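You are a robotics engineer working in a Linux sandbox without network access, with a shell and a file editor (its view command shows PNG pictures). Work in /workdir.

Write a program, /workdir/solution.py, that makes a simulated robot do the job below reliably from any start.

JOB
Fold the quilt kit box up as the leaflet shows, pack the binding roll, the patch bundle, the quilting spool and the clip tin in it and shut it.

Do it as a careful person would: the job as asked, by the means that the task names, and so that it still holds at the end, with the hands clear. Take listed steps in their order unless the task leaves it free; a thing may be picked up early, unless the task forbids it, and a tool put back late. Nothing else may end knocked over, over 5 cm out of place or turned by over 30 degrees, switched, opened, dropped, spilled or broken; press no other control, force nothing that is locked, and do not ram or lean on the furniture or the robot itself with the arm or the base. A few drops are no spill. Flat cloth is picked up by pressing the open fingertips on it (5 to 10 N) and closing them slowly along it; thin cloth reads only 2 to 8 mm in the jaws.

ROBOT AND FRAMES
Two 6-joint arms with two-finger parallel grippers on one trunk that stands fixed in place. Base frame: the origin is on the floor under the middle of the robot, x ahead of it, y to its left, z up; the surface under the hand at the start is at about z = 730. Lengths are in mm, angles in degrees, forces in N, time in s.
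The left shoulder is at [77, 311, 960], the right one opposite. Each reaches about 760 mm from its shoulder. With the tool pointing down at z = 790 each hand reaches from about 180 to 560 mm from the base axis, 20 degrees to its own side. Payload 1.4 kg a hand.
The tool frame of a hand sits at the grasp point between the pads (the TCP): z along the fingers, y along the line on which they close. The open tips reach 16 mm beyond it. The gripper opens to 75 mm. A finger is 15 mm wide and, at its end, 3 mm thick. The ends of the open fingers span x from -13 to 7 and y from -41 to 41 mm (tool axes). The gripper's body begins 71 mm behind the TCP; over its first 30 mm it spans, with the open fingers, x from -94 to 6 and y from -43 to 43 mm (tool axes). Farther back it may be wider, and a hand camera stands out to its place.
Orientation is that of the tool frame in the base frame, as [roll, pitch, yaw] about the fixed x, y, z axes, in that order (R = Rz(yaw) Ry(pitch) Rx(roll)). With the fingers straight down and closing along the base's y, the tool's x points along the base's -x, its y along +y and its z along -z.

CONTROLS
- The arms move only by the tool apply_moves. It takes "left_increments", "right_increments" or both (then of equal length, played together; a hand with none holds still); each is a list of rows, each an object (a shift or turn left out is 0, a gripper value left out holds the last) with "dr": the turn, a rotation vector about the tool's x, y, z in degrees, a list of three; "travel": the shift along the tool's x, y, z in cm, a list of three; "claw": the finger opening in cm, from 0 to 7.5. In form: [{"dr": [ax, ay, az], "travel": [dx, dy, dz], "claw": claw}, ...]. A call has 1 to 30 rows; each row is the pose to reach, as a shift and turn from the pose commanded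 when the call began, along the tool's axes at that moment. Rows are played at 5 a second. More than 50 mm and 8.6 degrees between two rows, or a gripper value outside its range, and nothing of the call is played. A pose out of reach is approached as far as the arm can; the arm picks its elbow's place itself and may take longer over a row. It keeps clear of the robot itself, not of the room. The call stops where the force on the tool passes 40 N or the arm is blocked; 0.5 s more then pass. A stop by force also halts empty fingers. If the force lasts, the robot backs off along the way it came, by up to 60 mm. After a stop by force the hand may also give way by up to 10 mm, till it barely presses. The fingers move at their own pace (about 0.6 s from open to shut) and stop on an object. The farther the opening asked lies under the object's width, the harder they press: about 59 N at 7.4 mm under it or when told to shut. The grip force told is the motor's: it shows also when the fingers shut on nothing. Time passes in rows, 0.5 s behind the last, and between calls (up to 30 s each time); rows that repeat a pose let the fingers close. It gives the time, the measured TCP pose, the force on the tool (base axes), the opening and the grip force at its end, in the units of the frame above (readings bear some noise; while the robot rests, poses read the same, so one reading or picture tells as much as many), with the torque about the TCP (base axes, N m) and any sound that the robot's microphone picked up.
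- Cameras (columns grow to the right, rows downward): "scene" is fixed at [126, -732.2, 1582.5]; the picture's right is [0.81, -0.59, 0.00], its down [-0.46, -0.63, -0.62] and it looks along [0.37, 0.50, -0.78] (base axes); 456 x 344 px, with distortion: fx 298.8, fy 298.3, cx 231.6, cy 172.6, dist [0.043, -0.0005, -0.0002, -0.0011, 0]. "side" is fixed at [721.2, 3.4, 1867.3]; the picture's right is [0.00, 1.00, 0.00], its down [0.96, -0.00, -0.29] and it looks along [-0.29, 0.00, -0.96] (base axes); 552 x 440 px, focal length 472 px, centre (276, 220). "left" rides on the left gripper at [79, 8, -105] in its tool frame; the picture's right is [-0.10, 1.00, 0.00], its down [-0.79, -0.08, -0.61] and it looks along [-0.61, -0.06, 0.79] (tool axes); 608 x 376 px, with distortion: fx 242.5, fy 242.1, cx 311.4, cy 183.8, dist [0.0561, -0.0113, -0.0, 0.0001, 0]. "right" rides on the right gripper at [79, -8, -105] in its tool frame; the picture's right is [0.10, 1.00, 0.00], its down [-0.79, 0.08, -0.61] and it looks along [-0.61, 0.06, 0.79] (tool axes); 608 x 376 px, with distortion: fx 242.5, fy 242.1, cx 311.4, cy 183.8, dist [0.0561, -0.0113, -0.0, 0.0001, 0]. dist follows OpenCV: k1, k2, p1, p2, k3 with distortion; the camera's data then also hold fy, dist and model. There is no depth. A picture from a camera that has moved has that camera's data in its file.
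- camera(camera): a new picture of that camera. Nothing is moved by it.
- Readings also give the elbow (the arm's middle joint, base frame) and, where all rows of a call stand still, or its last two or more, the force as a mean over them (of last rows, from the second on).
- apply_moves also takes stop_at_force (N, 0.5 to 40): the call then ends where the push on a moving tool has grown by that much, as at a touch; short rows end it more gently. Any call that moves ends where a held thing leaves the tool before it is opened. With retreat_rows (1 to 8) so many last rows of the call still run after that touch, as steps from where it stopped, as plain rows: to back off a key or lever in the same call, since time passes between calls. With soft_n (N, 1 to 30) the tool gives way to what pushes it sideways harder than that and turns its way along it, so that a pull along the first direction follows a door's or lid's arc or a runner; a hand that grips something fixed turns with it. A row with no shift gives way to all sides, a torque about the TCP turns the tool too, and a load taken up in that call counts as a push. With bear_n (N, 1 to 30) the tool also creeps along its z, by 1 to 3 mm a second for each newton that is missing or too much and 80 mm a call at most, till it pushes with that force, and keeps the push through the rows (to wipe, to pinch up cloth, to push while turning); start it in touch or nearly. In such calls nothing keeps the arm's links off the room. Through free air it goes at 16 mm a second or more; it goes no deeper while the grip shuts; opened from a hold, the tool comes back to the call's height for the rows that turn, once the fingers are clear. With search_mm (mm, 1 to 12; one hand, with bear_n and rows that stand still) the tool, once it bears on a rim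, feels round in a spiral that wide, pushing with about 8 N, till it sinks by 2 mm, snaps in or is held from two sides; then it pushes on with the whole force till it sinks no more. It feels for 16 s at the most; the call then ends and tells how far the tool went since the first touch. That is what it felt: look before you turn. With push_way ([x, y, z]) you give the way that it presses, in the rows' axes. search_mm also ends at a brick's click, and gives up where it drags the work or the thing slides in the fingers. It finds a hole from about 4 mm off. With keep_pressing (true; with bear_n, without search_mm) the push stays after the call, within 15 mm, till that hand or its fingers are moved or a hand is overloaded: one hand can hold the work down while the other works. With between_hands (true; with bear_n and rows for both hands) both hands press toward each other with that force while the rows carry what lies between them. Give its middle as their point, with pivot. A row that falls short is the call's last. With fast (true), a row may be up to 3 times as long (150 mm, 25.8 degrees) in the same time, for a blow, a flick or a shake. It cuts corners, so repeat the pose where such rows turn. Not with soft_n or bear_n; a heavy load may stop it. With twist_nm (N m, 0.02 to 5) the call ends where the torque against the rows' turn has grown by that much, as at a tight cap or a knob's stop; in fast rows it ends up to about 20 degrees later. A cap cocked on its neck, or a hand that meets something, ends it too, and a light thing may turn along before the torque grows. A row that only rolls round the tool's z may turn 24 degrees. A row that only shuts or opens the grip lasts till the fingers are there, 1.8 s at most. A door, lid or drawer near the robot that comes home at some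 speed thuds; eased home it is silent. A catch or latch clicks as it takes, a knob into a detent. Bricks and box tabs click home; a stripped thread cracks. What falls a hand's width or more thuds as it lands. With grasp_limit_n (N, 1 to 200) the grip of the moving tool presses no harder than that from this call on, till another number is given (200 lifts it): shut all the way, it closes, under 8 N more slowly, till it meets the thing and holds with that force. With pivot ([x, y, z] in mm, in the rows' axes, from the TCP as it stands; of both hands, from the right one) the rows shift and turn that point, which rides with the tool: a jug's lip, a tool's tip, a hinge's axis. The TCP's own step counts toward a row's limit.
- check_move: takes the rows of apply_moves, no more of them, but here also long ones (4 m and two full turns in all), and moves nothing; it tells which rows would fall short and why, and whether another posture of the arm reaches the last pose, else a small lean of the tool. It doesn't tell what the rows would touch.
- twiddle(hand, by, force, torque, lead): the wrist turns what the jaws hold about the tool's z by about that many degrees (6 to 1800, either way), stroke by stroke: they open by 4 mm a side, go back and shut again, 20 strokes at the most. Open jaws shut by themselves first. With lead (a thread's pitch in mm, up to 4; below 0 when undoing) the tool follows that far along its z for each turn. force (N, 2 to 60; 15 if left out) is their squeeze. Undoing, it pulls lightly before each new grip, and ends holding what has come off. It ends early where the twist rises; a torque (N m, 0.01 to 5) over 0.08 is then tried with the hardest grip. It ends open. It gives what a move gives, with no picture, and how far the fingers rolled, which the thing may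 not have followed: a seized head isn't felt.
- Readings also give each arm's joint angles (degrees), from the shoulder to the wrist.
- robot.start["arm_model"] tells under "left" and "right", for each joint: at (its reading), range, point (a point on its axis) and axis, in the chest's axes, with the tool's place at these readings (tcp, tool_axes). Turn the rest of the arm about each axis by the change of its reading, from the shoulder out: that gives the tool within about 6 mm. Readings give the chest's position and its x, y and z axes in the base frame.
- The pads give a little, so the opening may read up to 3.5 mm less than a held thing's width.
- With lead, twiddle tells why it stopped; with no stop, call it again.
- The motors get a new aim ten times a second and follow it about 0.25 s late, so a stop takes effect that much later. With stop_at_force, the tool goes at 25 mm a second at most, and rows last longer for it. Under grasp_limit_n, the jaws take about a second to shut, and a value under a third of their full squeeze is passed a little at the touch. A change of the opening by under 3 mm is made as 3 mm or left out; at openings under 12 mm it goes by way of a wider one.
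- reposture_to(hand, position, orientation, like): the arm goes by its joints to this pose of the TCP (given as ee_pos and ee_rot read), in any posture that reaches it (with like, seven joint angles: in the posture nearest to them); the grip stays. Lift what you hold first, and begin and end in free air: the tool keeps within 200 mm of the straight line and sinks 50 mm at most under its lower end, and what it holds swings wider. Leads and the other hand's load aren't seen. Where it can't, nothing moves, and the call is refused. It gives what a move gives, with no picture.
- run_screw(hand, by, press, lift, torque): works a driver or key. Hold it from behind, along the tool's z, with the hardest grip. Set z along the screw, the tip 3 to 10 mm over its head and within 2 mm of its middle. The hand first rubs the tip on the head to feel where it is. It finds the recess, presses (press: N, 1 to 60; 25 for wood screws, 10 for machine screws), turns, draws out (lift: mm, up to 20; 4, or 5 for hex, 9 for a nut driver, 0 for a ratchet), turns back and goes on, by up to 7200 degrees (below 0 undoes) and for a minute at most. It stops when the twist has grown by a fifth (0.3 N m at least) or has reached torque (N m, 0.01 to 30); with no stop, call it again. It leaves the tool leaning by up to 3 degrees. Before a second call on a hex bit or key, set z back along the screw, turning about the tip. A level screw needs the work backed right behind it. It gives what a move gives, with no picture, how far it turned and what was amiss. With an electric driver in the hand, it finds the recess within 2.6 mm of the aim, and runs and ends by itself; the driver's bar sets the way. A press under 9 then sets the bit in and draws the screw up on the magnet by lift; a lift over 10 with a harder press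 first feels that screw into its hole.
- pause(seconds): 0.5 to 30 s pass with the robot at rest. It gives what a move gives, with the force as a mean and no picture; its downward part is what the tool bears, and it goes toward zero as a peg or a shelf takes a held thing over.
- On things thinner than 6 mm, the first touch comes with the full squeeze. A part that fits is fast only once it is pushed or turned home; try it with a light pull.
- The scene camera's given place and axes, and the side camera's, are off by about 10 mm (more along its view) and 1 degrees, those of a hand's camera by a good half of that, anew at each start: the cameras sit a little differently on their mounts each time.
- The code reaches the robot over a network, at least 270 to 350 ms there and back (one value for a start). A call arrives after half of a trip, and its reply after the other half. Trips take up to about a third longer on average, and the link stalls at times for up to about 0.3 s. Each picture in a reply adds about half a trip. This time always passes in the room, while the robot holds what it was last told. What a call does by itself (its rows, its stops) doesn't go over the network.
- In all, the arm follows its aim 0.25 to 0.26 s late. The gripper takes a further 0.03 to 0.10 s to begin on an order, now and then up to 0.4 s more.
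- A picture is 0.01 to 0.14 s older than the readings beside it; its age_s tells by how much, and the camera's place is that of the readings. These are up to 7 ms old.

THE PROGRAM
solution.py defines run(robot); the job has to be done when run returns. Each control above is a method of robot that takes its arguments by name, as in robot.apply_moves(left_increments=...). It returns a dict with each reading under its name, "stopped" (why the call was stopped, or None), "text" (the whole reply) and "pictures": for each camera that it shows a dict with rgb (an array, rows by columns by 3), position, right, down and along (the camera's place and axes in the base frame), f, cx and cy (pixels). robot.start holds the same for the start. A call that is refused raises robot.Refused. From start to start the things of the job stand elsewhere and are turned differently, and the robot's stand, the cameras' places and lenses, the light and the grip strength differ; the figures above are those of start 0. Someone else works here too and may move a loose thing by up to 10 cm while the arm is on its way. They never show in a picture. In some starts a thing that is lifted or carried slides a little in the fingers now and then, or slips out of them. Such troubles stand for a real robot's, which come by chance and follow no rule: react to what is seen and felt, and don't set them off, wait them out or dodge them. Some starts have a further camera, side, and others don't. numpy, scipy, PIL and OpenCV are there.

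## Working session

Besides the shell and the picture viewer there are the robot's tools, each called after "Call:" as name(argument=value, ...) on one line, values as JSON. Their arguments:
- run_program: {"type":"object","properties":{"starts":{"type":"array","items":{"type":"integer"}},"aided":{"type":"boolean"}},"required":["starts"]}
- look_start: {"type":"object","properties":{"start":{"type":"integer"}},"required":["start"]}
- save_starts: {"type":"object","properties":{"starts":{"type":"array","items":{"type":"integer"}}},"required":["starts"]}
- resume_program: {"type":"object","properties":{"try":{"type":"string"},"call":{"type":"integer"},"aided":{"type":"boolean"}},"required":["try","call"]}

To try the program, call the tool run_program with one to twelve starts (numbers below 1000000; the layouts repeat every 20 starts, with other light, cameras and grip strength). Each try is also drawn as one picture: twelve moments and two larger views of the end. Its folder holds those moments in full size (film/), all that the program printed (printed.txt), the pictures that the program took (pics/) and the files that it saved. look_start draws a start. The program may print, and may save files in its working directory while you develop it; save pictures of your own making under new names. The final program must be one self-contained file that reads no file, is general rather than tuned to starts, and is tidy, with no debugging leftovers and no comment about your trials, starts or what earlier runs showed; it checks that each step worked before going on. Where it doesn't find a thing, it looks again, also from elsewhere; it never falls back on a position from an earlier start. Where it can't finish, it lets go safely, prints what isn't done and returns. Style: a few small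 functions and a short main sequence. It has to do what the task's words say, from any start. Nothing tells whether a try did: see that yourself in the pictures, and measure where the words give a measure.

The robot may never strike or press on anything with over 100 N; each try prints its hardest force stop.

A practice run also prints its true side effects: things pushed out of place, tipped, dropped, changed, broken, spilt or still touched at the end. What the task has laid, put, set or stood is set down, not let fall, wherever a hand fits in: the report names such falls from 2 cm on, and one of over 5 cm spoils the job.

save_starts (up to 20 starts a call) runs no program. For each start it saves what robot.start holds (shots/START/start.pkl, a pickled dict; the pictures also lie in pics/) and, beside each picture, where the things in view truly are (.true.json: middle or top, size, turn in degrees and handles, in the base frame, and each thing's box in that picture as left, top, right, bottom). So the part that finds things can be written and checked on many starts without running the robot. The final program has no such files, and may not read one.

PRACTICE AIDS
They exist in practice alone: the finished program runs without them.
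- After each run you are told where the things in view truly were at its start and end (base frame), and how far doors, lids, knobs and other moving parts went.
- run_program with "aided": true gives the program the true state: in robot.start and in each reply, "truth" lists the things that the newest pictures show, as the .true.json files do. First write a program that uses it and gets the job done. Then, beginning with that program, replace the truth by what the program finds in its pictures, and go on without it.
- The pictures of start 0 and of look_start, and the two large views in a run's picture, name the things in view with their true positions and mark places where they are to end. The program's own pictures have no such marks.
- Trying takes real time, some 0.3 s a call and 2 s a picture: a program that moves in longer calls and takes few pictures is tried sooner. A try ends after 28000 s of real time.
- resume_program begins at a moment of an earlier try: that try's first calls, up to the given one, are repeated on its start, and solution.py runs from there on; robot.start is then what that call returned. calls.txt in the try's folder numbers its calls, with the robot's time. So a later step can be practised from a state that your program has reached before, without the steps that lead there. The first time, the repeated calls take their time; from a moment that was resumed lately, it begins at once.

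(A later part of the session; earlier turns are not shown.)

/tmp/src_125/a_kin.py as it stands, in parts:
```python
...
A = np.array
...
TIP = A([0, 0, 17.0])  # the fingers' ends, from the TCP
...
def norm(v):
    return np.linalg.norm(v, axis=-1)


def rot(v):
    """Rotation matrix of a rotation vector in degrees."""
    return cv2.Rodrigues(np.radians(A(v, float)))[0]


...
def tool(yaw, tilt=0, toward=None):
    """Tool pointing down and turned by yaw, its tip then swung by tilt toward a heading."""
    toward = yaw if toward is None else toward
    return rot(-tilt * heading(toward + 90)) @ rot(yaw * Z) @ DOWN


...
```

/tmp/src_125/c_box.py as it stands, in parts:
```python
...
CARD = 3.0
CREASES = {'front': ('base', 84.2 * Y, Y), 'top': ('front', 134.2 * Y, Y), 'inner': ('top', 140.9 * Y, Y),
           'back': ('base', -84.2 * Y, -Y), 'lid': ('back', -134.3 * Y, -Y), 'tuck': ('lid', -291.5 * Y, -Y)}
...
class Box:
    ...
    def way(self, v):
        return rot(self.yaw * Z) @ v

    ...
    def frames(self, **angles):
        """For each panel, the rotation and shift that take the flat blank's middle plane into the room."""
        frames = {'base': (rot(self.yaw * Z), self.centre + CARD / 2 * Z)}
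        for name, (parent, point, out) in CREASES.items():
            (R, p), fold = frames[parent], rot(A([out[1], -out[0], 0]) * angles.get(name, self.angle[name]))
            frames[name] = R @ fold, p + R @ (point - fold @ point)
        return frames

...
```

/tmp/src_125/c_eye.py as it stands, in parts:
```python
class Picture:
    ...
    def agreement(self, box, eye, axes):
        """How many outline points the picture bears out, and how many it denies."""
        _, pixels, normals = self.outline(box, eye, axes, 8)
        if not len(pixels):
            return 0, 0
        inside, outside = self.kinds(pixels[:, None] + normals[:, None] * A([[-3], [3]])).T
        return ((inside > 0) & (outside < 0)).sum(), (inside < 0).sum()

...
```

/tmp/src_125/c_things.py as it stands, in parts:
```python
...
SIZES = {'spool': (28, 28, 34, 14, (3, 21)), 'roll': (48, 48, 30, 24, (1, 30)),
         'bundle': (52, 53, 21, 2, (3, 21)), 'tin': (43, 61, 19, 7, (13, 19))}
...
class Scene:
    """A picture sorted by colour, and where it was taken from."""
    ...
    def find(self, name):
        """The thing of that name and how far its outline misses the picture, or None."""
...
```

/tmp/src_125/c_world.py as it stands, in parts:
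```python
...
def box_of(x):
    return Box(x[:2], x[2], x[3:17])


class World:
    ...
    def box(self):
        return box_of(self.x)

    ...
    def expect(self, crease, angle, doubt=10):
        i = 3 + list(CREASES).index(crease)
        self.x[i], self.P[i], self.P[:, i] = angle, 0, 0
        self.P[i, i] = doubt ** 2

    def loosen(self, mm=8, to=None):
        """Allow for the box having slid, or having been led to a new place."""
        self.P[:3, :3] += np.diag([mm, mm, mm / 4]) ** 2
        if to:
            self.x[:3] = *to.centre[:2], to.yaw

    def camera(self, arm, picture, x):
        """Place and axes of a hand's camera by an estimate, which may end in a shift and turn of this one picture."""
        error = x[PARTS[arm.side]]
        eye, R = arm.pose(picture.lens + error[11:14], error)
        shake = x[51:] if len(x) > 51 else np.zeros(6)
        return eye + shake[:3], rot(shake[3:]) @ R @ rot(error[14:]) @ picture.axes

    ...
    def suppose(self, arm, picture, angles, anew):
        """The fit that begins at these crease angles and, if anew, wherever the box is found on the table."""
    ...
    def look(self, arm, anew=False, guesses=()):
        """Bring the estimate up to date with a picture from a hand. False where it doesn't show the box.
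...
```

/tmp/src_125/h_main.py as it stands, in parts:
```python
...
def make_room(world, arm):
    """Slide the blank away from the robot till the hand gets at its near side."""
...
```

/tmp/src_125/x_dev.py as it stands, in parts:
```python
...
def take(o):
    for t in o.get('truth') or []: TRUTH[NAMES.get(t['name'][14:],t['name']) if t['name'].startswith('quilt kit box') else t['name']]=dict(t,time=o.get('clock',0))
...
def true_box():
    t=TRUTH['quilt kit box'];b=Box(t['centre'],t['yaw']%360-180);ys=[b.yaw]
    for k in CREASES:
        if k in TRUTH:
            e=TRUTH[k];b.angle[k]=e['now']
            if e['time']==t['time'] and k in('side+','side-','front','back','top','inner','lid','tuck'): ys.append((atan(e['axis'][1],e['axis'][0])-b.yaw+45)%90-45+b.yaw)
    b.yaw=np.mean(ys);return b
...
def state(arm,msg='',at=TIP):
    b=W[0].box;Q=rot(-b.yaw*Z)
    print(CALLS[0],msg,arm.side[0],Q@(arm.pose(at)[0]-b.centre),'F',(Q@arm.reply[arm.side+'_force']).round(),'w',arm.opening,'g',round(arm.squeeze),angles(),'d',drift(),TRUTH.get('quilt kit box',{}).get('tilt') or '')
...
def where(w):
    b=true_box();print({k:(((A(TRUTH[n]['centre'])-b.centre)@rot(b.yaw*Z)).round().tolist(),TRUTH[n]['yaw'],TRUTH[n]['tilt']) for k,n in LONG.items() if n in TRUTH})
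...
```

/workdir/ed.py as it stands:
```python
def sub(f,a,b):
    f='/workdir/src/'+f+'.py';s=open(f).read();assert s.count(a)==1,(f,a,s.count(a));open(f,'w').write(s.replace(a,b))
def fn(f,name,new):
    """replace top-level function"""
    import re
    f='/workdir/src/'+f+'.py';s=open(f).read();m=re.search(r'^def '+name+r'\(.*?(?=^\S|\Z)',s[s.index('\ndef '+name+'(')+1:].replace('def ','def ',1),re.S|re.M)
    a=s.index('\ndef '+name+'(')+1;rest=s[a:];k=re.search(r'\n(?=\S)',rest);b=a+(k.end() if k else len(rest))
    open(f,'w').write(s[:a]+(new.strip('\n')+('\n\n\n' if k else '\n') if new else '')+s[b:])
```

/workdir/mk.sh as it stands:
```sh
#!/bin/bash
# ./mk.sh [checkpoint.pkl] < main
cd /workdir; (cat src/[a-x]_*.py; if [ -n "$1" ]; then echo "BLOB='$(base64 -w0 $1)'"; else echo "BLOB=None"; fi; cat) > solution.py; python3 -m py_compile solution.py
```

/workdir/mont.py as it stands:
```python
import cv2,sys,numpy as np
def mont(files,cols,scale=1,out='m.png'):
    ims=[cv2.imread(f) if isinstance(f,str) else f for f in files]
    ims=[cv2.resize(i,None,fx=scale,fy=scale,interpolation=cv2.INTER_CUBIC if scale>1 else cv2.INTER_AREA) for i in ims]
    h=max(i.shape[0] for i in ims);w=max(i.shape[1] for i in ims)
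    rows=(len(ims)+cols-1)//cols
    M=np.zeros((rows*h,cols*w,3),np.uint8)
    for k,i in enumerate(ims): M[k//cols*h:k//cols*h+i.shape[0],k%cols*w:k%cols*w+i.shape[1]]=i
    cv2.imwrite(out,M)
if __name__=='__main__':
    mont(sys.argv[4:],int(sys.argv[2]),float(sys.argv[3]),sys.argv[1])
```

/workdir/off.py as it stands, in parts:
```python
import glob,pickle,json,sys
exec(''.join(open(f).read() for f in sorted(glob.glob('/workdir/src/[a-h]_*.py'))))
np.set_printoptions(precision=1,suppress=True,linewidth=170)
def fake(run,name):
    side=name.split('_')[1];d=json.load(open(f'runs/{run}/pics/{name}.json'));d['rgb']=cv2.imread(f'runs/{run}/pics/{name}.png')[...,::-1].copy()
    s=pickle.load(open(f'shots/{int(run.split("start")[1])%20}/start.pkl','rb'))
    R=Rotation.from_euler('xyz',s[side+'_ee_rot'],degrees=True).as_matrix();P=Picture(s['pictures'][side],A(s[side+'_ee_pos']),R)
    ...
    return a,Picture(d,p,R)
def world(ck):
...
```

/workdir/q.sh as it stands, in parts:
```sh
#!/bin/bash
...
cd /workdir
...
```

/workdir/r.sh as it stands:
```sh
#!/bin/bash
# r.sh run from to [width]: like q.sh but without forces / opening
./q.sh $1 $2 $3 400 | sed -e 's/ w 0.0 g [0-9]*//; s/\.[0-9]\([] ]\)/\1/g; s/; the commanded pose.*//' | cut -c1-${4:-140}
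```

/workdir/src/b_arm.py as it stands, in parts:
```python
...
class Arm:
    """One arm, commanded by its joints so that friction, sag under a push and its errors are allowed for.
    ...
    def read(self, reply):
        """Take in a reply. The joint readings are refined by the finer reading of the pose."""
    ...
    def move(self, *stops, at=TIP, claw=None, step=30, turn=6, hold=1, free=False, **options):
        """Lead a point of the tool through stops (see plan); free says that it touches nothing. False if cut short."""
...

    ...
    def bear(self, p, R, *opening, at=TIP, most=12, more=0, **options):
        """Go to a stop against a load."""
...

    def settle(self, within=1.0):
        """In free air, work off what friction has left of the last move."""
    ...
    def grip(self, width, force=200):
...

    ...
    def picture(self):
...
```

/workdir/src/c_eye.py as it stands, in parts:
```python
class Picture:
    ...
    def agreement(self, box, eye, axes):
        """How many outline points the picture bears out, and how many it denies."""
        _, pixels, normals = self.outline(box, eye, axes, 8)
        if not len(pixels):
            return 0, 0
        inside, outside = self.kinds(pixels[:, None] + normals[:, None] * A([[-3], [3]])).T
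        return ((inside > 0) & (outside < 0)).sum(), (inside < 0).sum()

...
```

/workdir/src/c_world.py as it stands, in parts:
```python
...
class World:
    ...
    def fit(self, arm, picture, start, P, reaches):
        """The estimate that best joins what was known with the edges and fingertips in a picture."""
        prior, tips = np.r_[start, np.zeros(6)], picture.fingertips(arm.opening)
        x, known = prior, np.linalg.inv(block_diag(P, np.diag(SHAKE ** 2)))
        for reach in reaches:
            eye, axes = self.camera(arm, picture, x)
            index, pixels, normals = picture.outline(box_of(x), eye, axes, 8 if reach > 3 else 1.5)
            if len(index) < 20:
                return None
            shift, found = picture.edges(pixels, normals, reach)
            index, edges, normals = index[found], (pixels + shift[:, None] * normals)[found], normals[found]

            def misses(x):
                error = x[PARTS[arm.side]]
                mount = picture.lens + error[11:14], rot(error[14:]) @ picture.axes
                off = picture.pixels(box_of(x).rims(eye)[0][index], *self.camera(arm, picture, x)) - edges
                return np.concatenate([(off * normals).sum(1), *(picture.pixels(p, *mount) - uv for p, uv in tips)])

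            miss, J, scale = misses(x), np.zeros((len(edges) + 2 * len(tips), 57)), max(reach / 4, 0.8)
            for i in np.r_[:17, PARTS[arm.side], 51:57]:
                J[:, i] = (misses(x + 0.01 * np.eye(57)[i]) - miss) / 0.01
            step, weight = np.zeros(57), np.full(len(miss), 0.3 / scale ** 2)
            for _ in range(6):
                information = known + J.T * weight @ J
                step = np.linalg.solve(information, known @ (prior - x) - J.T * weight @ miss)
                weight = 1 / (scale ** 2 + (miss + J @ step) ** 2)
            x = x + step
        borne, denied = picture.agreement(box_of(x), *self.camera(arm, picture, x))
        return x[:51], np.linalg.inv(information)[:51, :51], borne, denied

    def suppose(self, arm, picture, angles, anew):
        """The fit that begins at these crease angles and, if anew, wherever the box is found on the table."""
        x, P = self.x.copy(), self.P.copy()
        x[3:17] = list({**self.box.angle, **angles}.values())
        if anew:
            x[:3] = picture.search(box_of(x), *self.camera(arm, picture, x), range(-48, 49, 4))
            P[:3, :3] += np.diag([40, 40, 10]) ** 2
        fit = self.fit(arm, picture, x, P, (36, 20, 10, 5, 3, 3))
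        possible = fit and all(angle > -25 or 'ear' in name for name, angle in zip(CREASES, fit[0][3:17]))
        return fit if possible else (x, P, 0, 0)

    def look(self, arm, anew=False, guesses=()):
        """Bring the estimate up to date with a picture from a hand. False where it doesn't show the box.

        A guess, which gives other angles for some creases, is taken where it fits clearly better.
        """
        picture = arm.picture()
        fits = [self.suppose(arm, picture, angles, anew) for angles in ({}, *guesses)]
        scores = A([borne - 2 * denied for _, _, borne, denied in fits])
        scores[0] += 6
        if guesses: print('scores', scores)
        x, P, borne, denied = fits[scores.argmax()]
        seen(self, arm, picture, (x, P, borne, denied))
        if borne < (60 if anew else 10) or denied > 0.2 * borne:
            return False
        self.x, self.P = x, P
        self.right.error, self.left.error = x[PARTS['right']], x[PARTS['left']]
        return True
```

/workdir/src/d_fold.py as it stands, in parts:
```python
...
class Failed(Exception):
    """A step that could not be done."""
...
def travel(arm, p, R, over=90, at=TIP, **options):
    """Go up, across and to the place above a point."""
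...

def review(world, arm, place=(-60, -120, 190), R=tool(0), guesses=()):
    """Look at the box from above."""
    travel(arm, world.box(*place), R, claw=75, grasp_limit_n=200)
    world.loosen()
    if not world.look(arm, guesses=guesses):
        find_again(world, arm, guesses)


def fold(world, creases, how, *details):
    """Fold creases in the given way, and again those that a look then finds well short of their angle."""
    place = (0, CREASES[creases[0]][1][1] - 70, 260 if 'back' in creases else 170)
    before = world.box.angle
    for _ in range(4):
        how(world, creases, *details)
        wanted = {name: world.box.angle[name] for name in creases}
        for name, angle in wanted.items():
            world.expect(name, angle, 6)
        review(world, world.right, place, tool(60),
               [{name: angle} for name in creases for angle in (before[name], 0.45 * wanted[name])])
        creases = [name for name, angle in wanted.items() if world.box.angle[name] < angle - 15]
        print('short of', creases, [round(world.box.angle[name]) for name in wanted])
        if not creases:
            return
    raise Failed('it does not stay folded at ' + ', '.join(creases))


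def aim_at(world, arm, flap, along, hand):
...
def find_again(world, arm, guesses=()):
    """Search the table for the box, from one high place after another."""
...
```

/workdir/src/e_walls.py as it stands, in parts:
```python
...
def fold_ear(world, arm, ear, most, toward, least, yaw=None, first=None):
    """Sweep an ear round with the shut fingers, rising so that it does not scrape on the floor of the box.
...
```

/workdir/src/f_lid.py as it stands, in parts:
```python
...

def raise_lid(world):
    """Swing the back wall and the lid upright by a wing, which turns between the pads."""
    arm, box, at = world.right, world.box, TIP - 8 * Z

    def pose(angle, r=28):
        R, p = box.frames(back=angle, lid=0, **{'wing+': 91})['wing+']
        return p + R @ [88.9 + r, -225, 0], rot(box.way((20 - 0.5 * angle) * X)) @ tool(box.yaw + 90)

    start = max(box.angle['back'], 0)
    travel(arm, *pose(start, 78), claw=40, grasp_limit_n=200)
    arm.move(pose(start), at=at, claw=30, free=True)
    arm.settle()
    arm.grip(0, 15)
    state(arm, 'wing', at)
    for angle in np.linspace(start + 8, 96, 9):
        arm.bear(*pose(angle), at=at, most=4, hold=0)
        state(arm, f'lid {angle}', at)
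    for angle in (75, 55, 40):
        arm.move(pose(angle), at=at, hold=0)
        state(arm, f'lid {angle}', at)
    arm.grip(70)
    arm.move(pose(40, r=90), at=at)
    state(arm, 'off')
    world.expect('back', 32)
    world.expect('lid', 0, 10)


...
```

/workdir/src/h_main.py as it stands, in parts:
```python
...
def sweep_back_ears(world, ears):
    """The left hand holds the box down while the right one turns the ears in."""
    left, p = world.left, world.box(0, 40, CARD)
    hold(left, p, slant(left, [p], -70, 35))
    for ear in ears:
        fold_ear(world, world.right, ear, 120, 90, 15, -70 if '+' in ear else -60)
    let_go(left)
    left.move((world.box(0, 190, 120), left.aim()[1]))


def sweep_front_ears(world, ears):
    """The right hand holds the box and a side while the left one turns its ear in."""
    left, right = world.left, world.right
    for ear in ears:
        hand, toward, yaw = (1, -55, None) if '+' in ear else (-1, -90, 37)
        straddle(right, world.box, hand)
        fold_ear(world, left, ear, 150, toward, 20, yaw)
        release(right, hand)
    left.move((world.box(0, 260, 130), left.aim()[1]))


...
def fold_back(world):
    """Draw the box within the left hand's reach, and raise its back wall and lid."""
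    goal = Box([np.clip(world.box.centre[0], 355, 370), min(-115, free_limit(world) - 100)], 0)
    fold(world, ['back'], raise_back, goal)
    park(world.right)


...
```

```bash
cd /workdir && cat > t.py <<'E'
from ed import *
sub('h_main',"""        fold_ear(world, world.right, ear, 120, 90, 15, -70 if '+' in ear else -60)
""","""        yaw, first = (-70, tool(0, 6, 180)) if '+' in ear else (-60, tool(-88, 20, 0))
        fold_ear(world, world.right, ear, 120, 90, 15, yaw, first)
""")
sub('c_eye','''        """How many outline points the picture bears out, and how many it denies."""''','''        """How many outline points the picture bears out, how many lack their card, and how many have more."""''')
sub('c_eye',"            return 0, 0\n","            return 0, 0, 0\n")
sub('c_eye',"(outside < 0)).sum(), (inside < 0).sum()","(outside < 0)).sum(), (inside < 0).sum(), (outside > 0).sum()")
sub('c_world',"""        borne, denied = picture.agreement(box_of(x), *self.camera(arm, picture, x))
        return x[:51], np.linalg.inv(information)[:51, :51], borne, denied
""","""        counts = picture.agreement(box_of(x), *self.camera(arm, picture, x))
        return x[:51], np.linalg.inv(information)[:51, :51], counts
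""")
sub('c_world',"""        if anew:
            x[:3]""","""        P[3:17, 3:17] += np.diag([12 ** 2 * (name in angles) for name in CREASES])
        if anew:
            x[:3]""")
sub('c_world',"return fit if possible else (x, P, 0, 0)","return fit if possible else (x, P, (0, 0, 999))")
sub('c_world',"A([borne - 2 * denied for _, _, borne, denied in fits])","A([counts for _, _, counts in fits]) @ [1, -2, -1]")
sub('c_world',"x, P, borne, denied = fits[scores.argmax()]","x, P, (borne, denied, _) = fits[scores.argmax()]")
fn('d_fold','review','''
def review(world, arm, place=(-60, -120, 190), R=tool(0), guesses=()):
    """Look at the box from above, and once more if it was not where the hand expected it."""
    for _ in range(2):
        before = world.box
        travel(arm, before(*place), R, claw=75, grasp_limit_n=200)
        world.loosen()
        if not world.look(arm, guesses=guesses):
            find_again(world, arm, guesses)
        elif norm(world.box.centre - before.centre) < 15:
            return
''')
E
python3 t.py; cat > t.py <<'E'
exec(open('off.py').read())
def seen(w,arm,pic,r): print('  ',r[2],r[3],r[0][:3],{k:round(a) for k,a in zip(CREASES,r[0][3:17]) if 'ear' in k})
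import os
for run,ck,pics in (('125_start1106','126_start1106',['219_right','224_left','228_left','231_left','234_left','267_right','291_right']),('125_start1021','126_start1021',['234_right','239_left','243_left','246_left','249_left','282_right','306_right','328_right'])):
    w=world(ck+'/ck_1.pkl');w.right=Arm.__new__(Arm);w.left=Arm.__new__(Arm)
    w.expect('inner',28,8)
    for i,n in enumerate(pics):
        a,p=fake(run,n);a.picture=lambda:p;w.loosen();g=()
        if i>4:
            ears=['back ear+','back ear-'];before=w.box.angle
            for e in ears: w.expect(e,62,6)
            g=[{e:x} for e in ears for x in (before[e],28)]
        print(n,w.look(a,guesses=g) or ('anew',w.look(a,True,g)))
E
python3 t.py
```

```text
   77 0 [ 381.9 -210.2    0.5] {'front ear-': -16, 'back ear-': -19, 'front ear+': -23, 'back ear+': -21}
219_right True
   173 1 [ 378.5 -208.     2.3] {'front ear-': -16, 'back ear-': -18, 'front ear+': -23, 'back ear+': -21}
224_left True
   99 0 [ 370.  -217.8   -0.1] {'front ear-': -16, 'back ear-': -18, 'front ear+': -23, 'back ear+': -21}
228_left True
   130 5 [ 378.2 -209.     0.3] {'front ear-': -16, 'back ear-': -18, 'front ear+': -23, 'back ear+': -21}
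231_left True
   156 0 [ 376.8 -214.3   -0.4] {'front ear-': -16, 'back ear-': -18, 'front ear+': -23, 'back ear+': -21}
234_left True
scores [80 78 77 71 79]
   111 0 [ 344.9 -196.4   -5.2] {'front ear-': -16, 'back ear-': 62, 'front ear+': -23, 'back ear+': 61}
267_right True
scores [56 50 72 50 51]
   98 6 [ 340.9 -200.7   -5.1] {'front ear-': -16, 'back ear-': 62, 'front ear+': -23, 'back ear+': 5}
291_right True
   62 0 [ 377.6 -210.8    0.6] {'front ear-': -17, 'back ear-': -25, 'front ear+': -23, 'back ear+': -21}
234_right True
   153 4 [ 378.7 -210.2    0.6] {'front ear-': -18, 'back ear-': -24, 'front ear+': -23, 'back ear+': -21}
239_left True
   102 0 [ 378.6 -210.8    0.1] {'front ear-': -18, 'back ear-': -24, 'front ear+': -23, 'back ear+': -21}
243_left True
   96 4 [ 377.4 -212.9    0.3] {'front ear-': -17, 'back ear-': -24, 'front ear+': -23, 'back ear+': -21}
246_left True
   145 6 [ 379.3 -211.5    0.2] {'front ear-': -18, 'back ear-': -24, 'front ear+': -22, 'back ear+': -21}
249_left True
scores [39 32 31 57 38]
   104 0 [ 341.7 -192.8   -7.2] {'front ear-': -18, 'back ear-': -14, 'front ear+': -22, 'back ear+': 61}
282_right True
scores [26 20 39 42 42]
   78 0 [ 344.8 -190.8  -11.7] {'front ear-': -18, 'back ear-': 7, 'front ear+': -22, 'back ear+': 62}
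306_right True
scores [26 20 38 28 30]
   80 1 [ 348.9 -192.6   -9.2] {'front ear-': -18, 'back ear-': 62, 'front ear+': -23, 'back ear+': 4}
328_right True
```

```bash
cd /workdir && cat >> t.py <<'E'
E
sed -i 's/^def seen.*/def seen(w,arm,pic,r):\n    x=r[0];im=cv2.resize(pic.rgb.clip(0,255).astype("u1")[...,::-1],None,fx=1.5,fy=1.5);e,ax=w.camera(arm,pic,x)\n    for u,v in pic.outline(box_of(x),e,ax,8)[1]: cv2.circle(im,(int(1.5*u+1),int(1.5*v+1)),1,(0,0,255),-1)\n    cv2.imwrite(f"\/tmp\/o_{n}.png",im)/' t.py && python3 t.py >/dev/null && python3 mont.py m.png 1 1 /tmp/o_267_right.png
```

```text
(no output)
```

View /workdir/m.png

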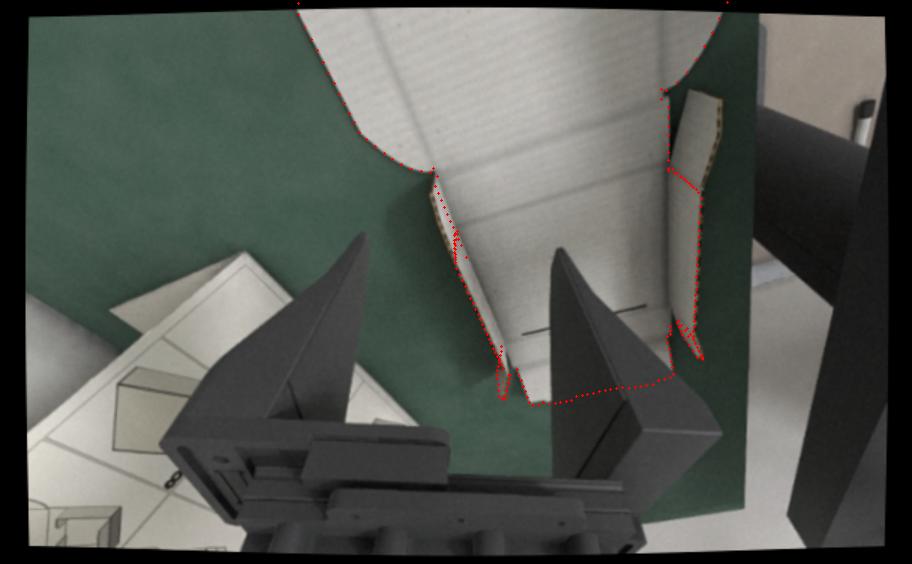

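```bash
cd /workdir && cat > t2.py <<'E'
exec(open('t.py').read().split('import os')[0])
run='125_start1106'
w=world('126_start1106/ck_1.pkl');w.right=Arm.__new__(Arm);w.left=Arm.__new__(Arm);w.expect('inner',28,8)
for n in ['219_right','224_left','228_left','231_left','234_left']:
    a,p=fake(run,n);a.picture=lambda:p;w.loosen();w.look(a)
a,p=fake(run,'267_right');w.loosen()
for e in ['back ear+','back ear-']: w.expect(e,62,6)
for n,g in enumerate(({},{'back ear-':-18},{'back ear-':0},{'back ear-':10},{'back ear-':28},{'back ear+':0},{'back ear+':0,'back ear-':0})):
    x,P,c=w.suppose(a,p,g,False);print(g,c,x[:3],{k:round(v) for k,v in zip(CREASES,x[3:17]) if 'back ear' in k or 'side' in k});seen(w,a,p,(x,))
E
python3 t2.py; python3 - <<'E'
import cv2,numpy as np
cv2.imwrite('/workdir/m.png',cv2.resize(np.hstack([cv2.imread(f'/tmp/o_{i}.png')[60:420,400:760] for i in (1,6)]),None,fx=1.4,fy=1.4))
E
```

```text
{} (np.int64(111), np.int64(0), np.int64(37)) [ 344.9 -196.4   -5.2] {'side-': 90, 'back ear-': 62, 'side+': 92, 'back ear+': 61}
{'back ear-': -18} (np.int64(110), np.int64(2), np.int64(34)) [ 344.9 -196.4   -5.2] {'side-': 90, 'back ear-': 4, 'side+': 92, 'back ear+': 61}
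{'back ear-': 0} (np.int64(113), np.int64(2), np.int64(37)) [ 344.9 -196.4   -5.2] {'side-': 90, 'back ear-': 12, 'side+': 92, 'back ear+': 61}
{'back ear-': 10} (np.int64(110), np.int64(3), np.int64(36)) [ 344.9 -196.4   -5.2] {'side-': 90, 'back ear-': 3, 'side+': 92, 'back ear+': 61}
{'back ear-': 28} (np.int64(114), np.int64(0), np.int64(35)) [ 344.8 -196.5   -5.2] {'side-': 90, 'back ear-': 18, 'side+': 92, 'back ear+': 61}
{'back ear+': 0} (np.int64(111), np.int64(0), np.int64(33)) [ 344.7 -196.3   -5.2] {'side-': 90, 'back ear-': 62, 'side+': 92, 'back ear+': 4}
{'back ear+': 0, 'back ear-': 0} (np.int64(111), np.int64(2), np.int64(31)) [ 344.7 -196.3   -5.2] {'side-': 90, 'back ear-': 4, 'side+': 92, 'back ear+': 4}
```

View /workdir/m.png

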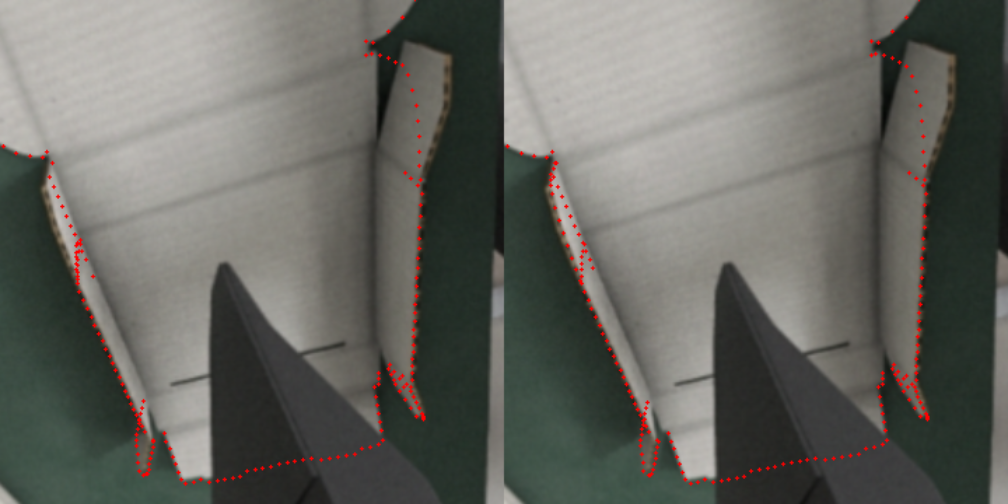

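```bash
cd /workdir && cat start0/pics/000_left.json | tr -d ' \n' | cut -c1-300; echo; cat runs/125_start1106/pics/267_right.json | tr -d ' \n' | cut -c1-300; echo; cat > t3.py <<'E'
from ed import *
sub('c_world',"""        P[3:17, 3:17] += np.diag([12 ** 2 * (name in angles) for name in CREASES])
""","")
sub('c_world',"""        picture = arm.picture()
        fits = [self.suppose(arm, picture, angles, anew) for angles in ({}, *guesses)]
        scores = A([counts for _, _, counts in fits]) @ [1, -2, -1]
        scores[0] += 6
        if guesses: print('scores', scores)
        x, P, (borne, denied, _) = fits[scores.argmax()]
""","""        picture, taken = arm.picture(), {}
        best = self.suppose(arm, picture, taken, anew)
        for guess in guesses:
            fit = self.suppose(arm, picture, {**taken, **guess}, anew)
            print('DBG', np.subtract(fit[2], best[2]) @ [1, -2, -1], end=' ')
            if np.subtract(fit[2], best[2]) @ [1, -2, -1] > 6:
                best, taken = fit, {**taken, **guess}
        x, P, (borne, denied, _) = best
""")
sub('d_fold',"""        review(world, world.right, place, tool(60),
               [{name: angle} for name in creases for angle in (before[name], 0.45 * wanted[name])])
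""","""        review(world, world.right, place, tool(60),
               [{name: angle} for name in wanted for angle in np.linspace(before[name], 0.45 * wanted[name], 4)])
""")
E
python3 t3.py; sed -i 's/for x in (before\[e\],28)/for x in np.linspace(-20,28,4)/' t.py; python3 t.py | grep DBG | sed 's/DBG //g'
```

```text
{"position":[181.0,475.1,1104.1],"right":[0.0883,0.9961,0.0012],"down":[0.7989,-0.0716,0.5972],"along":[0.595,-0.0518,-0.802],"f":242.5,"cx":311.4,"cy":183.8,"fy":242.1,"dist":[0.0561,-0.0113,-0.0,0.0001,0],"model":"radial","age_s":0.051}

{"position":[358.2,-438.8,1022.0],"right":[-0.905,0.4198,-0.0683],"down":[0.2943,0.734,0.612],"along":[0.307,0.5338,-0.7878],"f":242.5,"cx":311.4,"cy":183.8,"fy":242.1,"dist":[0.0561,-0.0113,-0.0,0.0001,0],"model":"radial","age_s":0.025}

-11 4 3 -1 25 -27 -27 -22 267_right True
16 6 5 -13 -41 -12 -6 2 291_right True
-16 -1 -1 -1 25 -3 -28 -25 282_right True
21 0 0 -20 30 -3 -7 -28 306_right True
18 2 0 1 15 -5 -6 -16 328_right True
```

```bash
cd /workdir && cat > t3.py <<'E'
from ed import *
fn('d_fold','fold','''
def fold(world, creases, how, *details):
    """Fold creases in the given way, and again those that a look then finds well short of their angle."""
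    place = (0, CREASES[creases[0]][1][1] - 70, 260 if 'back' in creases else 170)
    before, wanted = world.box.angle, {}
    for _ in range(4):
        how(world, creases, *details)
        for name in creases:
            wanted[name] = world.box.angle[name]
            world.expect(name, wanted[name], 6)
        review(world, world.right, place, tool(60),
               [{name: angle} for name in wanted for angle in np.linspace(before[name], 0.45 * wanted[name], 4)])
        creases = [name for name, angle in wanted.items() if world.box.angle[name] < angle - 15]
        print('short of', creases, [round(world.box.angle[name]) for name in wanted])
        if not creases:
            return
    raise Failed('it does not stay folded at ' + ', '.join(creases))
''')
fn('f_lid','raise_lid','''
def on_wing(box, angle, r=28):
    """Place and axes of a hand that grips the far wing, when the back wall and the lid are raised by an angle."""
    R, p = box.frames(back=angle, lid=0, **{'wing+': 91})['wing+']
    return p + R @ [88.9 + r, -225, 0], rot(box.way((20 - 0.5 * angle) * X)) @ tool(box.yaw + 90)


def raise_lid(world):
    """Swing the back wall and the lid upright by a wing, which turns between the pads."""
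    arm, start, at = world.right, max(world.box.angle['back'], 0), TIP - 8 * Z
    travel(arm, *on_wing(world.box, start, 78), claw=46, grasp_limit_n=200)
    world.loosen(4)
    world.look(arm)
    box = world.box
    arm.move(on_wing(box, start, 65), on_wing(box, start), at=at, free=True)
    arm.settle()
    arm.move((*on_wing(box, start), 0, 24), at=at)
    arm.grip(0, 15)
    state(arm, 'wing', at)
    if 1 < arm.opening < 7:
        for angle in np.linspace(start + 8, 96, 9):
            arm.bear(*on_wing(box, angle), at=at, most=4, hold=0)
            state(arm, f'lid {angle}', at)
        for angle in (75, 55, 40):
            arm.move(on_wing(box, angle), at=at, hold=0)
            state(arm, f'lid {angle}', at)
    arm.grip(70)
    arm.move(on_wing(box, 40, 90), at=at)
    state(arm, 'off')
    world.expect('back', 32)
    world.expect('lid', 0, 10)
''')
sub('h_main',"np.clip(world.box.centre[0], 355, 370)","np.clip(world.box.centre[0], 364, 370)")
sub('h_main',"""    left, p = world.left, world.box(0, 40, CARD)
""","""    make_room(world, world.right)
    left, p = world.left, world.box(0, 40, CARD)
""")
sub('h_main',"""    left, right = world.left, world.right
    for ear in ears:
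""","""    left, right = world.left, world.right
    make_room(world, right)
    for ear in ears:
""")
E
python3 t3.py; grep -h "^[0-9]* wing r" runs/1[12]*/out.txt | grep -o "w [0-9.]* g [0-9]*" | sort | uniq -c | tr '\n' ' '; ls runs/125_start1150/pics/*.png | xargs -n1 basename | tr '\n' ' ' | sed 's/.png//g' | tail -c 200; echo;  awk '{printf "%s:%s%d ", $1, substr($4,1,1), $2-p; p=$2}' runs/125_start1150/calls.txt | tr ' ' '\n' | sed -n '718,820p' | tr '\n' ' '; echo; ./r.sh 126_start1150 715 800 150
```

```text
      3 w 0.0 g 0       1 w 0.4 g 0       2 w 2.3 g 22       2 w 2.4 g 20       1 w 2.4 g 25       1 w 2.5 g 16       1 w 2.5 g 17       1 w 2.5 g 19       1 w 2.5 g 22       2 w 2.6 g 16       2 w 2.6 g 17       1 w 2.6 g 18       3 w 2.6 g 19       3 w 2.7 g 18       1 w 2.8 g 12       1 w 2.9 g 12       1 w 2.9 g 14 t 540_right 560_right 563_right 576_right 590_right 605_right 608_left 623_right 676_right 681_left 685_left 690_left 709_left 715_left 732_left 739_left 757_left 763_left 781_left 784_left 883_right 
718:a3 719:r1 720:c0 721:a2 722:r1 723:a1 724:a1 725:a1 726:a1 727:a1 728:a1 729:a2 730:r1 731:a2 732:a1 733:a1 734:a1 735:a1 736:a1 737:a1 738:a1 739:a1 740:a1 741:a1 742:a2 743:a2 744:a1 745:a4 746:a2 747:a1 748:a1 749:a1 750:a2 751:a1 752:a1 753:a1 754:a1 755:a1 756:a1 757:a1 758:a2 759:a1 760:a1 761:a1 762:a1 763:a1 764:a1 765:a4 766:a1 767:a1 768:a1 769:a1 770:a1 771:a1 772:a1 773:a2 774:a1 775:a1 776:a1 777:a1 778:a1 779:a1 780:a4 781:a1 782:a1 783:a1 784:a1 785:a1 786:a1 787:a1 788:a2 789:a1 790:a1 791:a1 792:a1 793:a1 794:a1 795:a4 796:a1 797:a1 798:a1 799:a1 800:a1 801:a1 802:a1 803:a2 804:a1 805:a1 806:a1 807:a1 808:a1 809:a1 810:a4 811:a1 812:a3 813:a3 814:r1 815:a2 816:r1 817:c0 
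720 set l [-38 29 14] F [-1 2 7] w 42 g 15 d [-6 -0 0] 
726 view s[-6,1,-3] 1 r[-4,-14,-3] 2 b[-1,-11,-3] 2 t[-6,-9,-3] 1.4
DONE pack front=90 top=83 inner=96 back=31 tuck=56 side-=90 fear-=90 bear-=92 wing-=90 side+=90 fear+=90 bear+=91 wing+=89
{'spool': ([33.0, -29.0, 20], 118.0, 0), 'roll': ([-38.0, -31.0, 18], 110.0, 0), 'bundle': ([35.0, 32.0, 14], 88.0, 0), 'tin': ([-38.0, 30.0, 12], -2.
MARK 6 727
730 look l 38 0 [365 -115 -2] moved [3 -2 -0] d [-10 1 0] top=89(83) inner=90(96) back=27(31) lid=6(-0) be-=83(92) be+=77(91) wing+=93(89)
736 hold l [0 79 55] F [-2 2 9] d [-10 1 0] 
737 hold l [1 77 56] F [-1 4 21] d [-10 1 0] 
741 shut 33 [0 2 4] [0 0 1] r [-0 -267 76] F [7 -2 -2] tuck=59 d [-10 1 0] 
742 shut 49 [-6 5 0] [-0 0 1] r [6 -228 122] F [-1 -2 -3] tuck=57 d [-10 1 0] 
743 shut 64 [0 -0 0] [-0 0 1] r [-1 -173 153] F [-1 -1 -4] lid=3 d [-10 1 0] 
744 shut 79 [3 1 -1] [0 1 0] r [-4 -119 173] F [7 -3 0] lid=5 d [-10 1 0] 
745 shut 94 [2 -2 -0] [0 1 1 ] r [-2 -74 175] F [7 -3 -0] lid=6 d [-10 1 0] 
746 shut 110 [1 -0 -1] [0 1 0] r [-2 -43 169] F [6 -3 1] lid=18 d [-10 1 0] 
747 shut 125 [-0 -0 -3] [0 1 -0] r [-0 -14 157 ] F [-7 -4 0] lid=32 d [-10 1 0] 
748 shut 134 [-1 -2 -2] [0 1 -0] r [0 2 144] F [-6 -3 -1] lid=42 d [-10 1 0] 
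749 shut 142 [-1 -2 -3] [0 0 -1] r [1 13 132] F [1 -1 4] lid=50 d [-10 1 0] 
750 shut 150 [-2 -1 -2 ] [0 0 -1] r [1 22 116] F [1 -0 4] lid=58 d [-10 1 0] 
753 on tuck l [-1 84 105] F [-0 -1 5] w 35 g 0 back=90 lid=64 tuck=62 d [-10 1 0] 
757 back r [-0 -97 3] F [1 -3 17] w 69 g 0 d [-10 1 0] 
758 tuck 27 78 [3 -1 -0] [0 -3 -1] l [-3 77 100] F [-5 6 4] w 35 g 0 tuck=77 d [-10 1 0] 
759 tuck 27 93 [1 3 -4] [0 -4 -2] l [-1 66 99] F [-7 7 3] w 35 g 1 lid=60 tuck=101 d [-10 1 0] 
760 tuck 26 102 [-0 3 -4] [0 -4 -2] l [0 62 95] F [-7 8 4] w 35 g 1 tuck=109 d [-10 1 0] 
761 tuck 25 102 [-1 4 -2] [0 -3 -2] l [1 62 90] F [-3 4 4] w 35 g 1 lid=62 tuck=111 d [-10 1 0] 
762 tuck 21 102 [-1 2 -1 ] [0 -2 -2] l [1 67 78] F [2 2 4] w 35 g 1 lid=68 tuck=109 d [-10 1 0] 
763 tuck 17 102 [-1 -0 -0] [0 -2 -2] l [0 70 67] F [1 1 4] w 35 g 1 lid=73 tuck=105 d [-10 1 0] 
764 tuck 12 100 [0 -0 -1] [0 -2 -3 ] l [-0 73 54] F [0 2 5] w 35 g 0 lid=78 tuck=102 d [-10 1 0] 
765 clear l [-0 46 78] F [7 -6 -2] w 56 g 0 tuck=96 d [-10 1 -0] 
766 press [0 0 -2 ] l [-2 51 68] F [1 -2 4] w 56 g 1 lid=84 tuck=94 d [-10 1 -0] 
767 press [0 0 -1] l [-2 52 59] F [-0 -1 3] w 56 g 0 lid=88 tuck=92 d [-10 1 -0] 
768 press [0 0 -1] l [-2 52 53] F [1 -0 4] w 56 g 0 lid=90 tuck=90 d [-10 1 -0] 
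769 down l [-2 52 53] F [0 -1 4] w 56 g 1 inner=96 d [-10 1 -0] 
scores [170 162 169 -92 136 109]
776 look r 164 0 [361 -113 -2] moved [-3 2 -0] d [-6 -1 0] top=89(83) inner=90(96) back=100(88) lid=79(93) be-=85(90) be+=85(90) wing+=93(89)
DONE shut_lid front=90 top=83 inner=96 back=88 lid=93 tuck=87 side-=90 fear-=90 bear-=90 wing-=90 side+=90 fear+=90 bear+=90 wing+=89
MARK 7 777
```

```bash
cd /workdir && cat > peek.txt <<'E'
def run(robot):
    take(robot.start);o=robot.camera(camera='scene');take(o)
    print(' '.join(f"{k}={TRUTH[k]['now']:.0f}" for k in CREASES if k in TRUTH));b=true_box();print(b.centre,b.yaw,TRUTH['quilt kit box'].get('tilt'));where(None)
    for s in('left','right'):
        robot.camera(camera=s);print(s,(A(robot.start[s+'_ee_pos'])-b.centre)@rot(b.yaw*Z),robot.start[s+'_force'])
E
./mk.sh < peek.txt
```

```text
(no output)
```

Call:
resume_program(try="125_start1150", call=764, aided=true)

```text
start 1150: the program ran to its end; ended at 1496 s after 3 calls; force stops 1, the hardest at 40 N; side effects: kit box back is still touched; kit patches is still touched; picture: runs/127_start1150/film.png
truly, at the start (base frame, mm): quilt kit box middle [486.0, -195.0, 731.0], turned -180.0 degrees; binding roll middle [595.0, 198.0, 753.0], turned 142.0 degrees; quilt kit box inside top [486.0, -196.0, 733.0], turned -180.0 degrees; patch bundle middle [468.0, 139.0, 749.0], turned 146.0 degrees; quilting spool middle [522.0, 220.0, 755.0], turned 142.0 degrees; clip tin middle [537.0, 113.0, 747.0], turned 139.0 degrees; quilt kit box right front ear middle [367.0, -85.0, 731.0], turned to -0.0 degrees (shut 90.0, open 0.0); quilt kit box right side middle [367.0, -195.0, 731.0], turned to 0.0 degrees (shut 90.0, open 0.0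); quilt kit box front wall middle [486.0, -85.0, 731.0], turned to -0.0 degrees (shut 90.0, open 0.0); quilt kit box wall top middle [486.0, -57.0, 731.0], turned to -0.0 degrees (shut 90.0, open 0.0); quilt kit box inner wall middle [485.0, -29.0, 731.0], turned to -0.0 degrees (shut 90.0, open 0.0); quilt kit box right back ear middle [368.0, -304.0, 731.0], turned to 0.0 degrees (shut 90.0, open 0.0); quilt kit box back wall middle [486.0, -304.0, 731.0], turned to -0.0 degrees (shut 90.0, open 0.0); quilt kit box left front ear middle [604.0, -84.0, 731.0], turned to -0.0 degrees (shut 90.0, open 0.0); quilt kit box left side middle [605.0, -194.0, 731.0], turned to 0.0 degrees (shut 90.0, open 0.0); quilt kit box right lid wing middle [378.0, -412.0, 731.0], turned to 0.0 degrees (shut 90.0, open 0.0)
truly, at the end (base frame, mm): quilt kit box middle [343.0, -136.0, 731.0], turned -180.0 degrees; binding roll middle [344.0, -151.0, 748.0], turned 96.0 degrees; quilt kit box inside top [343.0, -138.0, 733.0], turned -180.0 degrees; patch bundle middle [398.0, -92.0, 760.0], turned 97.0 degrees; quilting spool middle [393.0, -160.0, 750.0], turned 107.0 degrees; clip tin middle [321.0, -97.0, 742.0], turned 29.0 degrees; quilt kit box wall top middle [342.0, -55.0, 782.0], turned to 83.5 degrees (shut 90.0, open 0.0); quilt kit box front wall middle [342.0, -52.0, 757.0], turned to 89.5 degrees (shut 90.0, open 0.0); quilt kit box inner wall middle [342.0, -59.0, 758.0], turned to 95.7 degrees (shut 90.0, open 0.0); quilt kit box back wall middle [343.0, -245.0, 731.0], turned to 0.0 degrees (shut 90.0, open 0.0); quilt kit box left front ear middle [407.0, -55.0, 757.0], turned to 89.6 degrees (shut 90.0, open 0.0); quilt kit box left back ear middle [409.0,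 -214.0, 757.0], turned to 94.5 degrees (shut 90.0, open 0.0); quilt kit box right front ear middle [278.0, -56.0, 756.0], turned to 89.6 degrees (shut 90.0, open 0.0); quilt kit box right back ear middle [276.0, -226.0, 756.0], turned to 71.9 degrees (shut 90.0, open 0.0); quilt kit box left side middle [436.0, -136.0, 757.0], turned to 89.0 degrees (shut 90.0, open 0.0); quilt kit box lid middle [344.0, -349.0, 731.0], turned to -0.0 degrees (shut 90.0, open 0.0)
truly, parts that move: quilt kit box right front ear turns from 90 (shut) to 0 (open) degrees: -0 at the start, -33.7 to 171.6 on the way, 89.6 at the end; quilt kit box right side turns from 90 (shut) to 0 (open) degrees: 0 at the start, 0 to 149.4 on the way, 90.6 at the end; quilt kit box front wall turns from 90 (shut) to 0 (open) degrees: -0 at the start, -0.1 to 90.6 on the way, 89.5 at the end; quilt kit box wall top turns from 90 (shut) to 0 (open) degrees: -0 at the start, -0.2 to 89.7 on the way, 83.5 at the end; quilt kit box inner wall turns from 90 (shut) to 0 (open) degrees: -0 at the start, -0 to 127.8 on the way, 95.7 at the end; quilt kit box right back ear turns from 90 (shut) to 0 (open) degrees: 0 at the start, -34.2 to 140.1 on the way, 71.9 at the end; quilt kit box back wall turns from 90 (shut) to 0 (open) degrees: -0 at the start, -0.1 to 0.6 on the way, 0 at the end; quilt kit box left front ear turns from 90 (shut) to 0 (open) degrees: -0 at the start, -41.1 to 172 on the way, 89.6 at the end
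front=90 top=84 inner=96 back=0 lid=-0 front ear-=90 back ear-=72 side+=89 front ear+=90 back ear+=94
[ 343. -136.  730.] 0.0 0
{'spool': ([50.0, -24.0, 20.0], 107.0, 0), 'roll': ([1.0, -15.0, 18.0], 96.0, 0), 'bundle': ([55.0, 43.0, 30.0], 97.0, 91), 'tin': ([-4.0, 42.0, 33.0], 36.0, 47)}
left [23.1 84.2 46.4] [2.0, -4.9, 10.4]
right [  25.1 -100.    19.9] [-1.5, -2.4, 19.2]
```

```bash
cd /workdir; ls runs/125_start1150/film; cat runs/125_start1150/printed.txt | tail -5 | cut -c1-300; python3 - <<'E'
import cv2,glob
for f in sorted(glob.glob('/workdir/runs/125_start1150/film/*'))[-4:]: print(f,cv2.imread(f).shape if f.endswith(('png','jpg')) else '')
E
```

```text
00_0s.png
01_53s.png
02_100s.png
03_143s.png
04_240s.png
05_380s.png
06_584s.png
07_757s.png
08_937s.png
09_1097s.png
10_1351s.png
11_1595s.png
The box is folded, packed and shut.
/workdir/runs/125_start1150/film/08_937s.png (400, 640, 3)
/workdir/runs/125_start1150/film/09_1097s.png (400, 640, 3)
/workdir/runs/125_start1150/film/10_1351s.png (400, 640, 3)
/workdir/runs/125_start1150/film/11_1595s.png (400, 640, 3)
```

```bash
cd /workdir && python3 - <<'E'
import cv2,numpy as np
f=cv2.imread('runs/125_start1150/film.png');print(f.shape)
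h=f.shape[0];cv2.imwrite('m.png',f[int(h*0.55):])
E
```

```text
(1000, 1280, 3)
```

View /workdir/m.png

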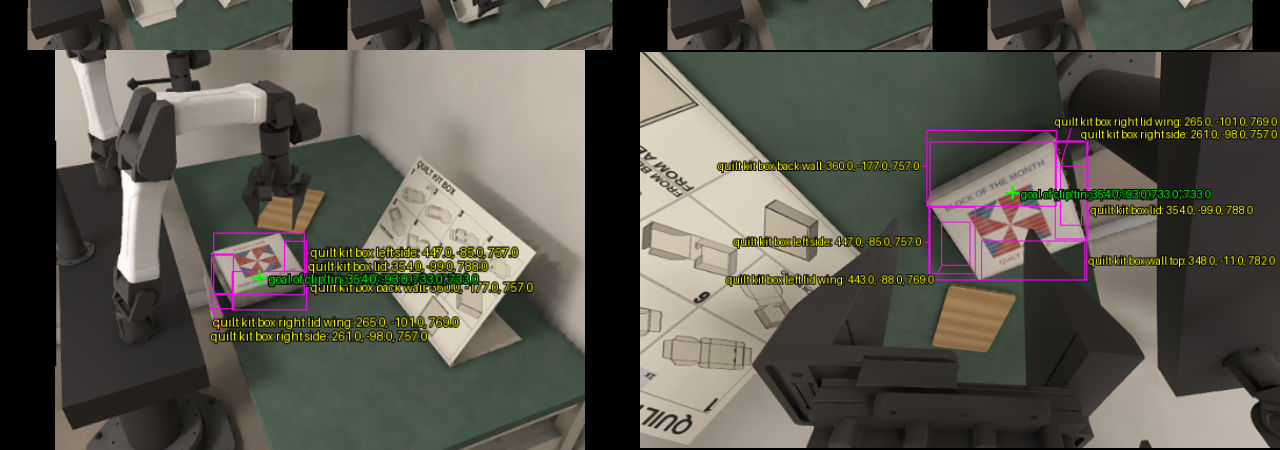

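```bash
cd /workdir && cat > t2.py <<'E'
exec(open('t.py').read().split('import os')[0])
run='125_start1150'
for n in ['709_left','732_left','757_left','781_left','784_left']:
    w=world('126_start1150/ck_5.pkl');w.right=Arm.__new__(Arm);w.left=Arm.__new__(Arm)
    a,p=fake(run,n);a.picture=lambda:p;b0=w.x[:3].copy();w.loosen(15);ok=w.look(a);b=w.box
    s=Scene(p,*w.camera(a,p,w.x))
    print(n,ok,b0,w.x[:3],{k:(((f[0].foot-b.centre)@rot(b.yaw*Z)).round().tolist(),round(f[1],1)) for k in SIZES for f in [s.find(k)] if f})
E
python3 t2.py | sed 's/np.float64//g'; python3 mont.py m.png 2 0.75 /tmp/o_781_left.png /tmp/o_784_left.png
```

```text
709_left True [ 361.6 -113.5   -1.9] [ 369.3 -110.1   -1. ] {'spool': ([19.0, -89.0, 0.0], (4.7)), 'roll': ([214.0, 312.0, 8.0], (0.5)), 'bundle': ([87.0, 249.0, 8.0], (0.6)), 'tin': ([158.0, 225.0, 8.0], (0.5))}
732_left True [ 361.6 -113.5   -1.9] [ 355.2 -156.7   -0.9] {'spool': ([41.0, -70.0, 0.0], (4.2)), 'roll': ([-6.0, -94.0, 0.0], (26.3)), 'bundle': ([105.0, 295.0, 8.0], (0.4)), 'tin': ([174.0, 269.0, 8.0], (0.4))}
757_left False [ 361.6 -113.5   -1.9] [ 361.6 -113.5   -1.9] {'tin': ([163.0, 234.0, 8.0], (0.1))}
781_left True [ 361.6 -113.5   -1.9] [ 358.9 -130.8   -0.4] {'spool': ([38.0, -18.0, 0.0], (0.7)), 'roll': ([-18.0, -27.0, 0.0], (3.0)), 'bundle': ([79.0, 23.0, 0.0], (9.9)), 'tin': ([-20.0, 17.0, 0.0], (5.1))}
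784_left True [ 361.6 -113.5   -1.9] [ 361.2 -132.6   -1.2] {'spool': ([39.0, -24.0, 0.0], (1.1)), 'roll': ([-17.0, -39.0, 0.0], (3.5)), 'tin': ([-18.0, -4.0, 0.0], (6.7))}
```

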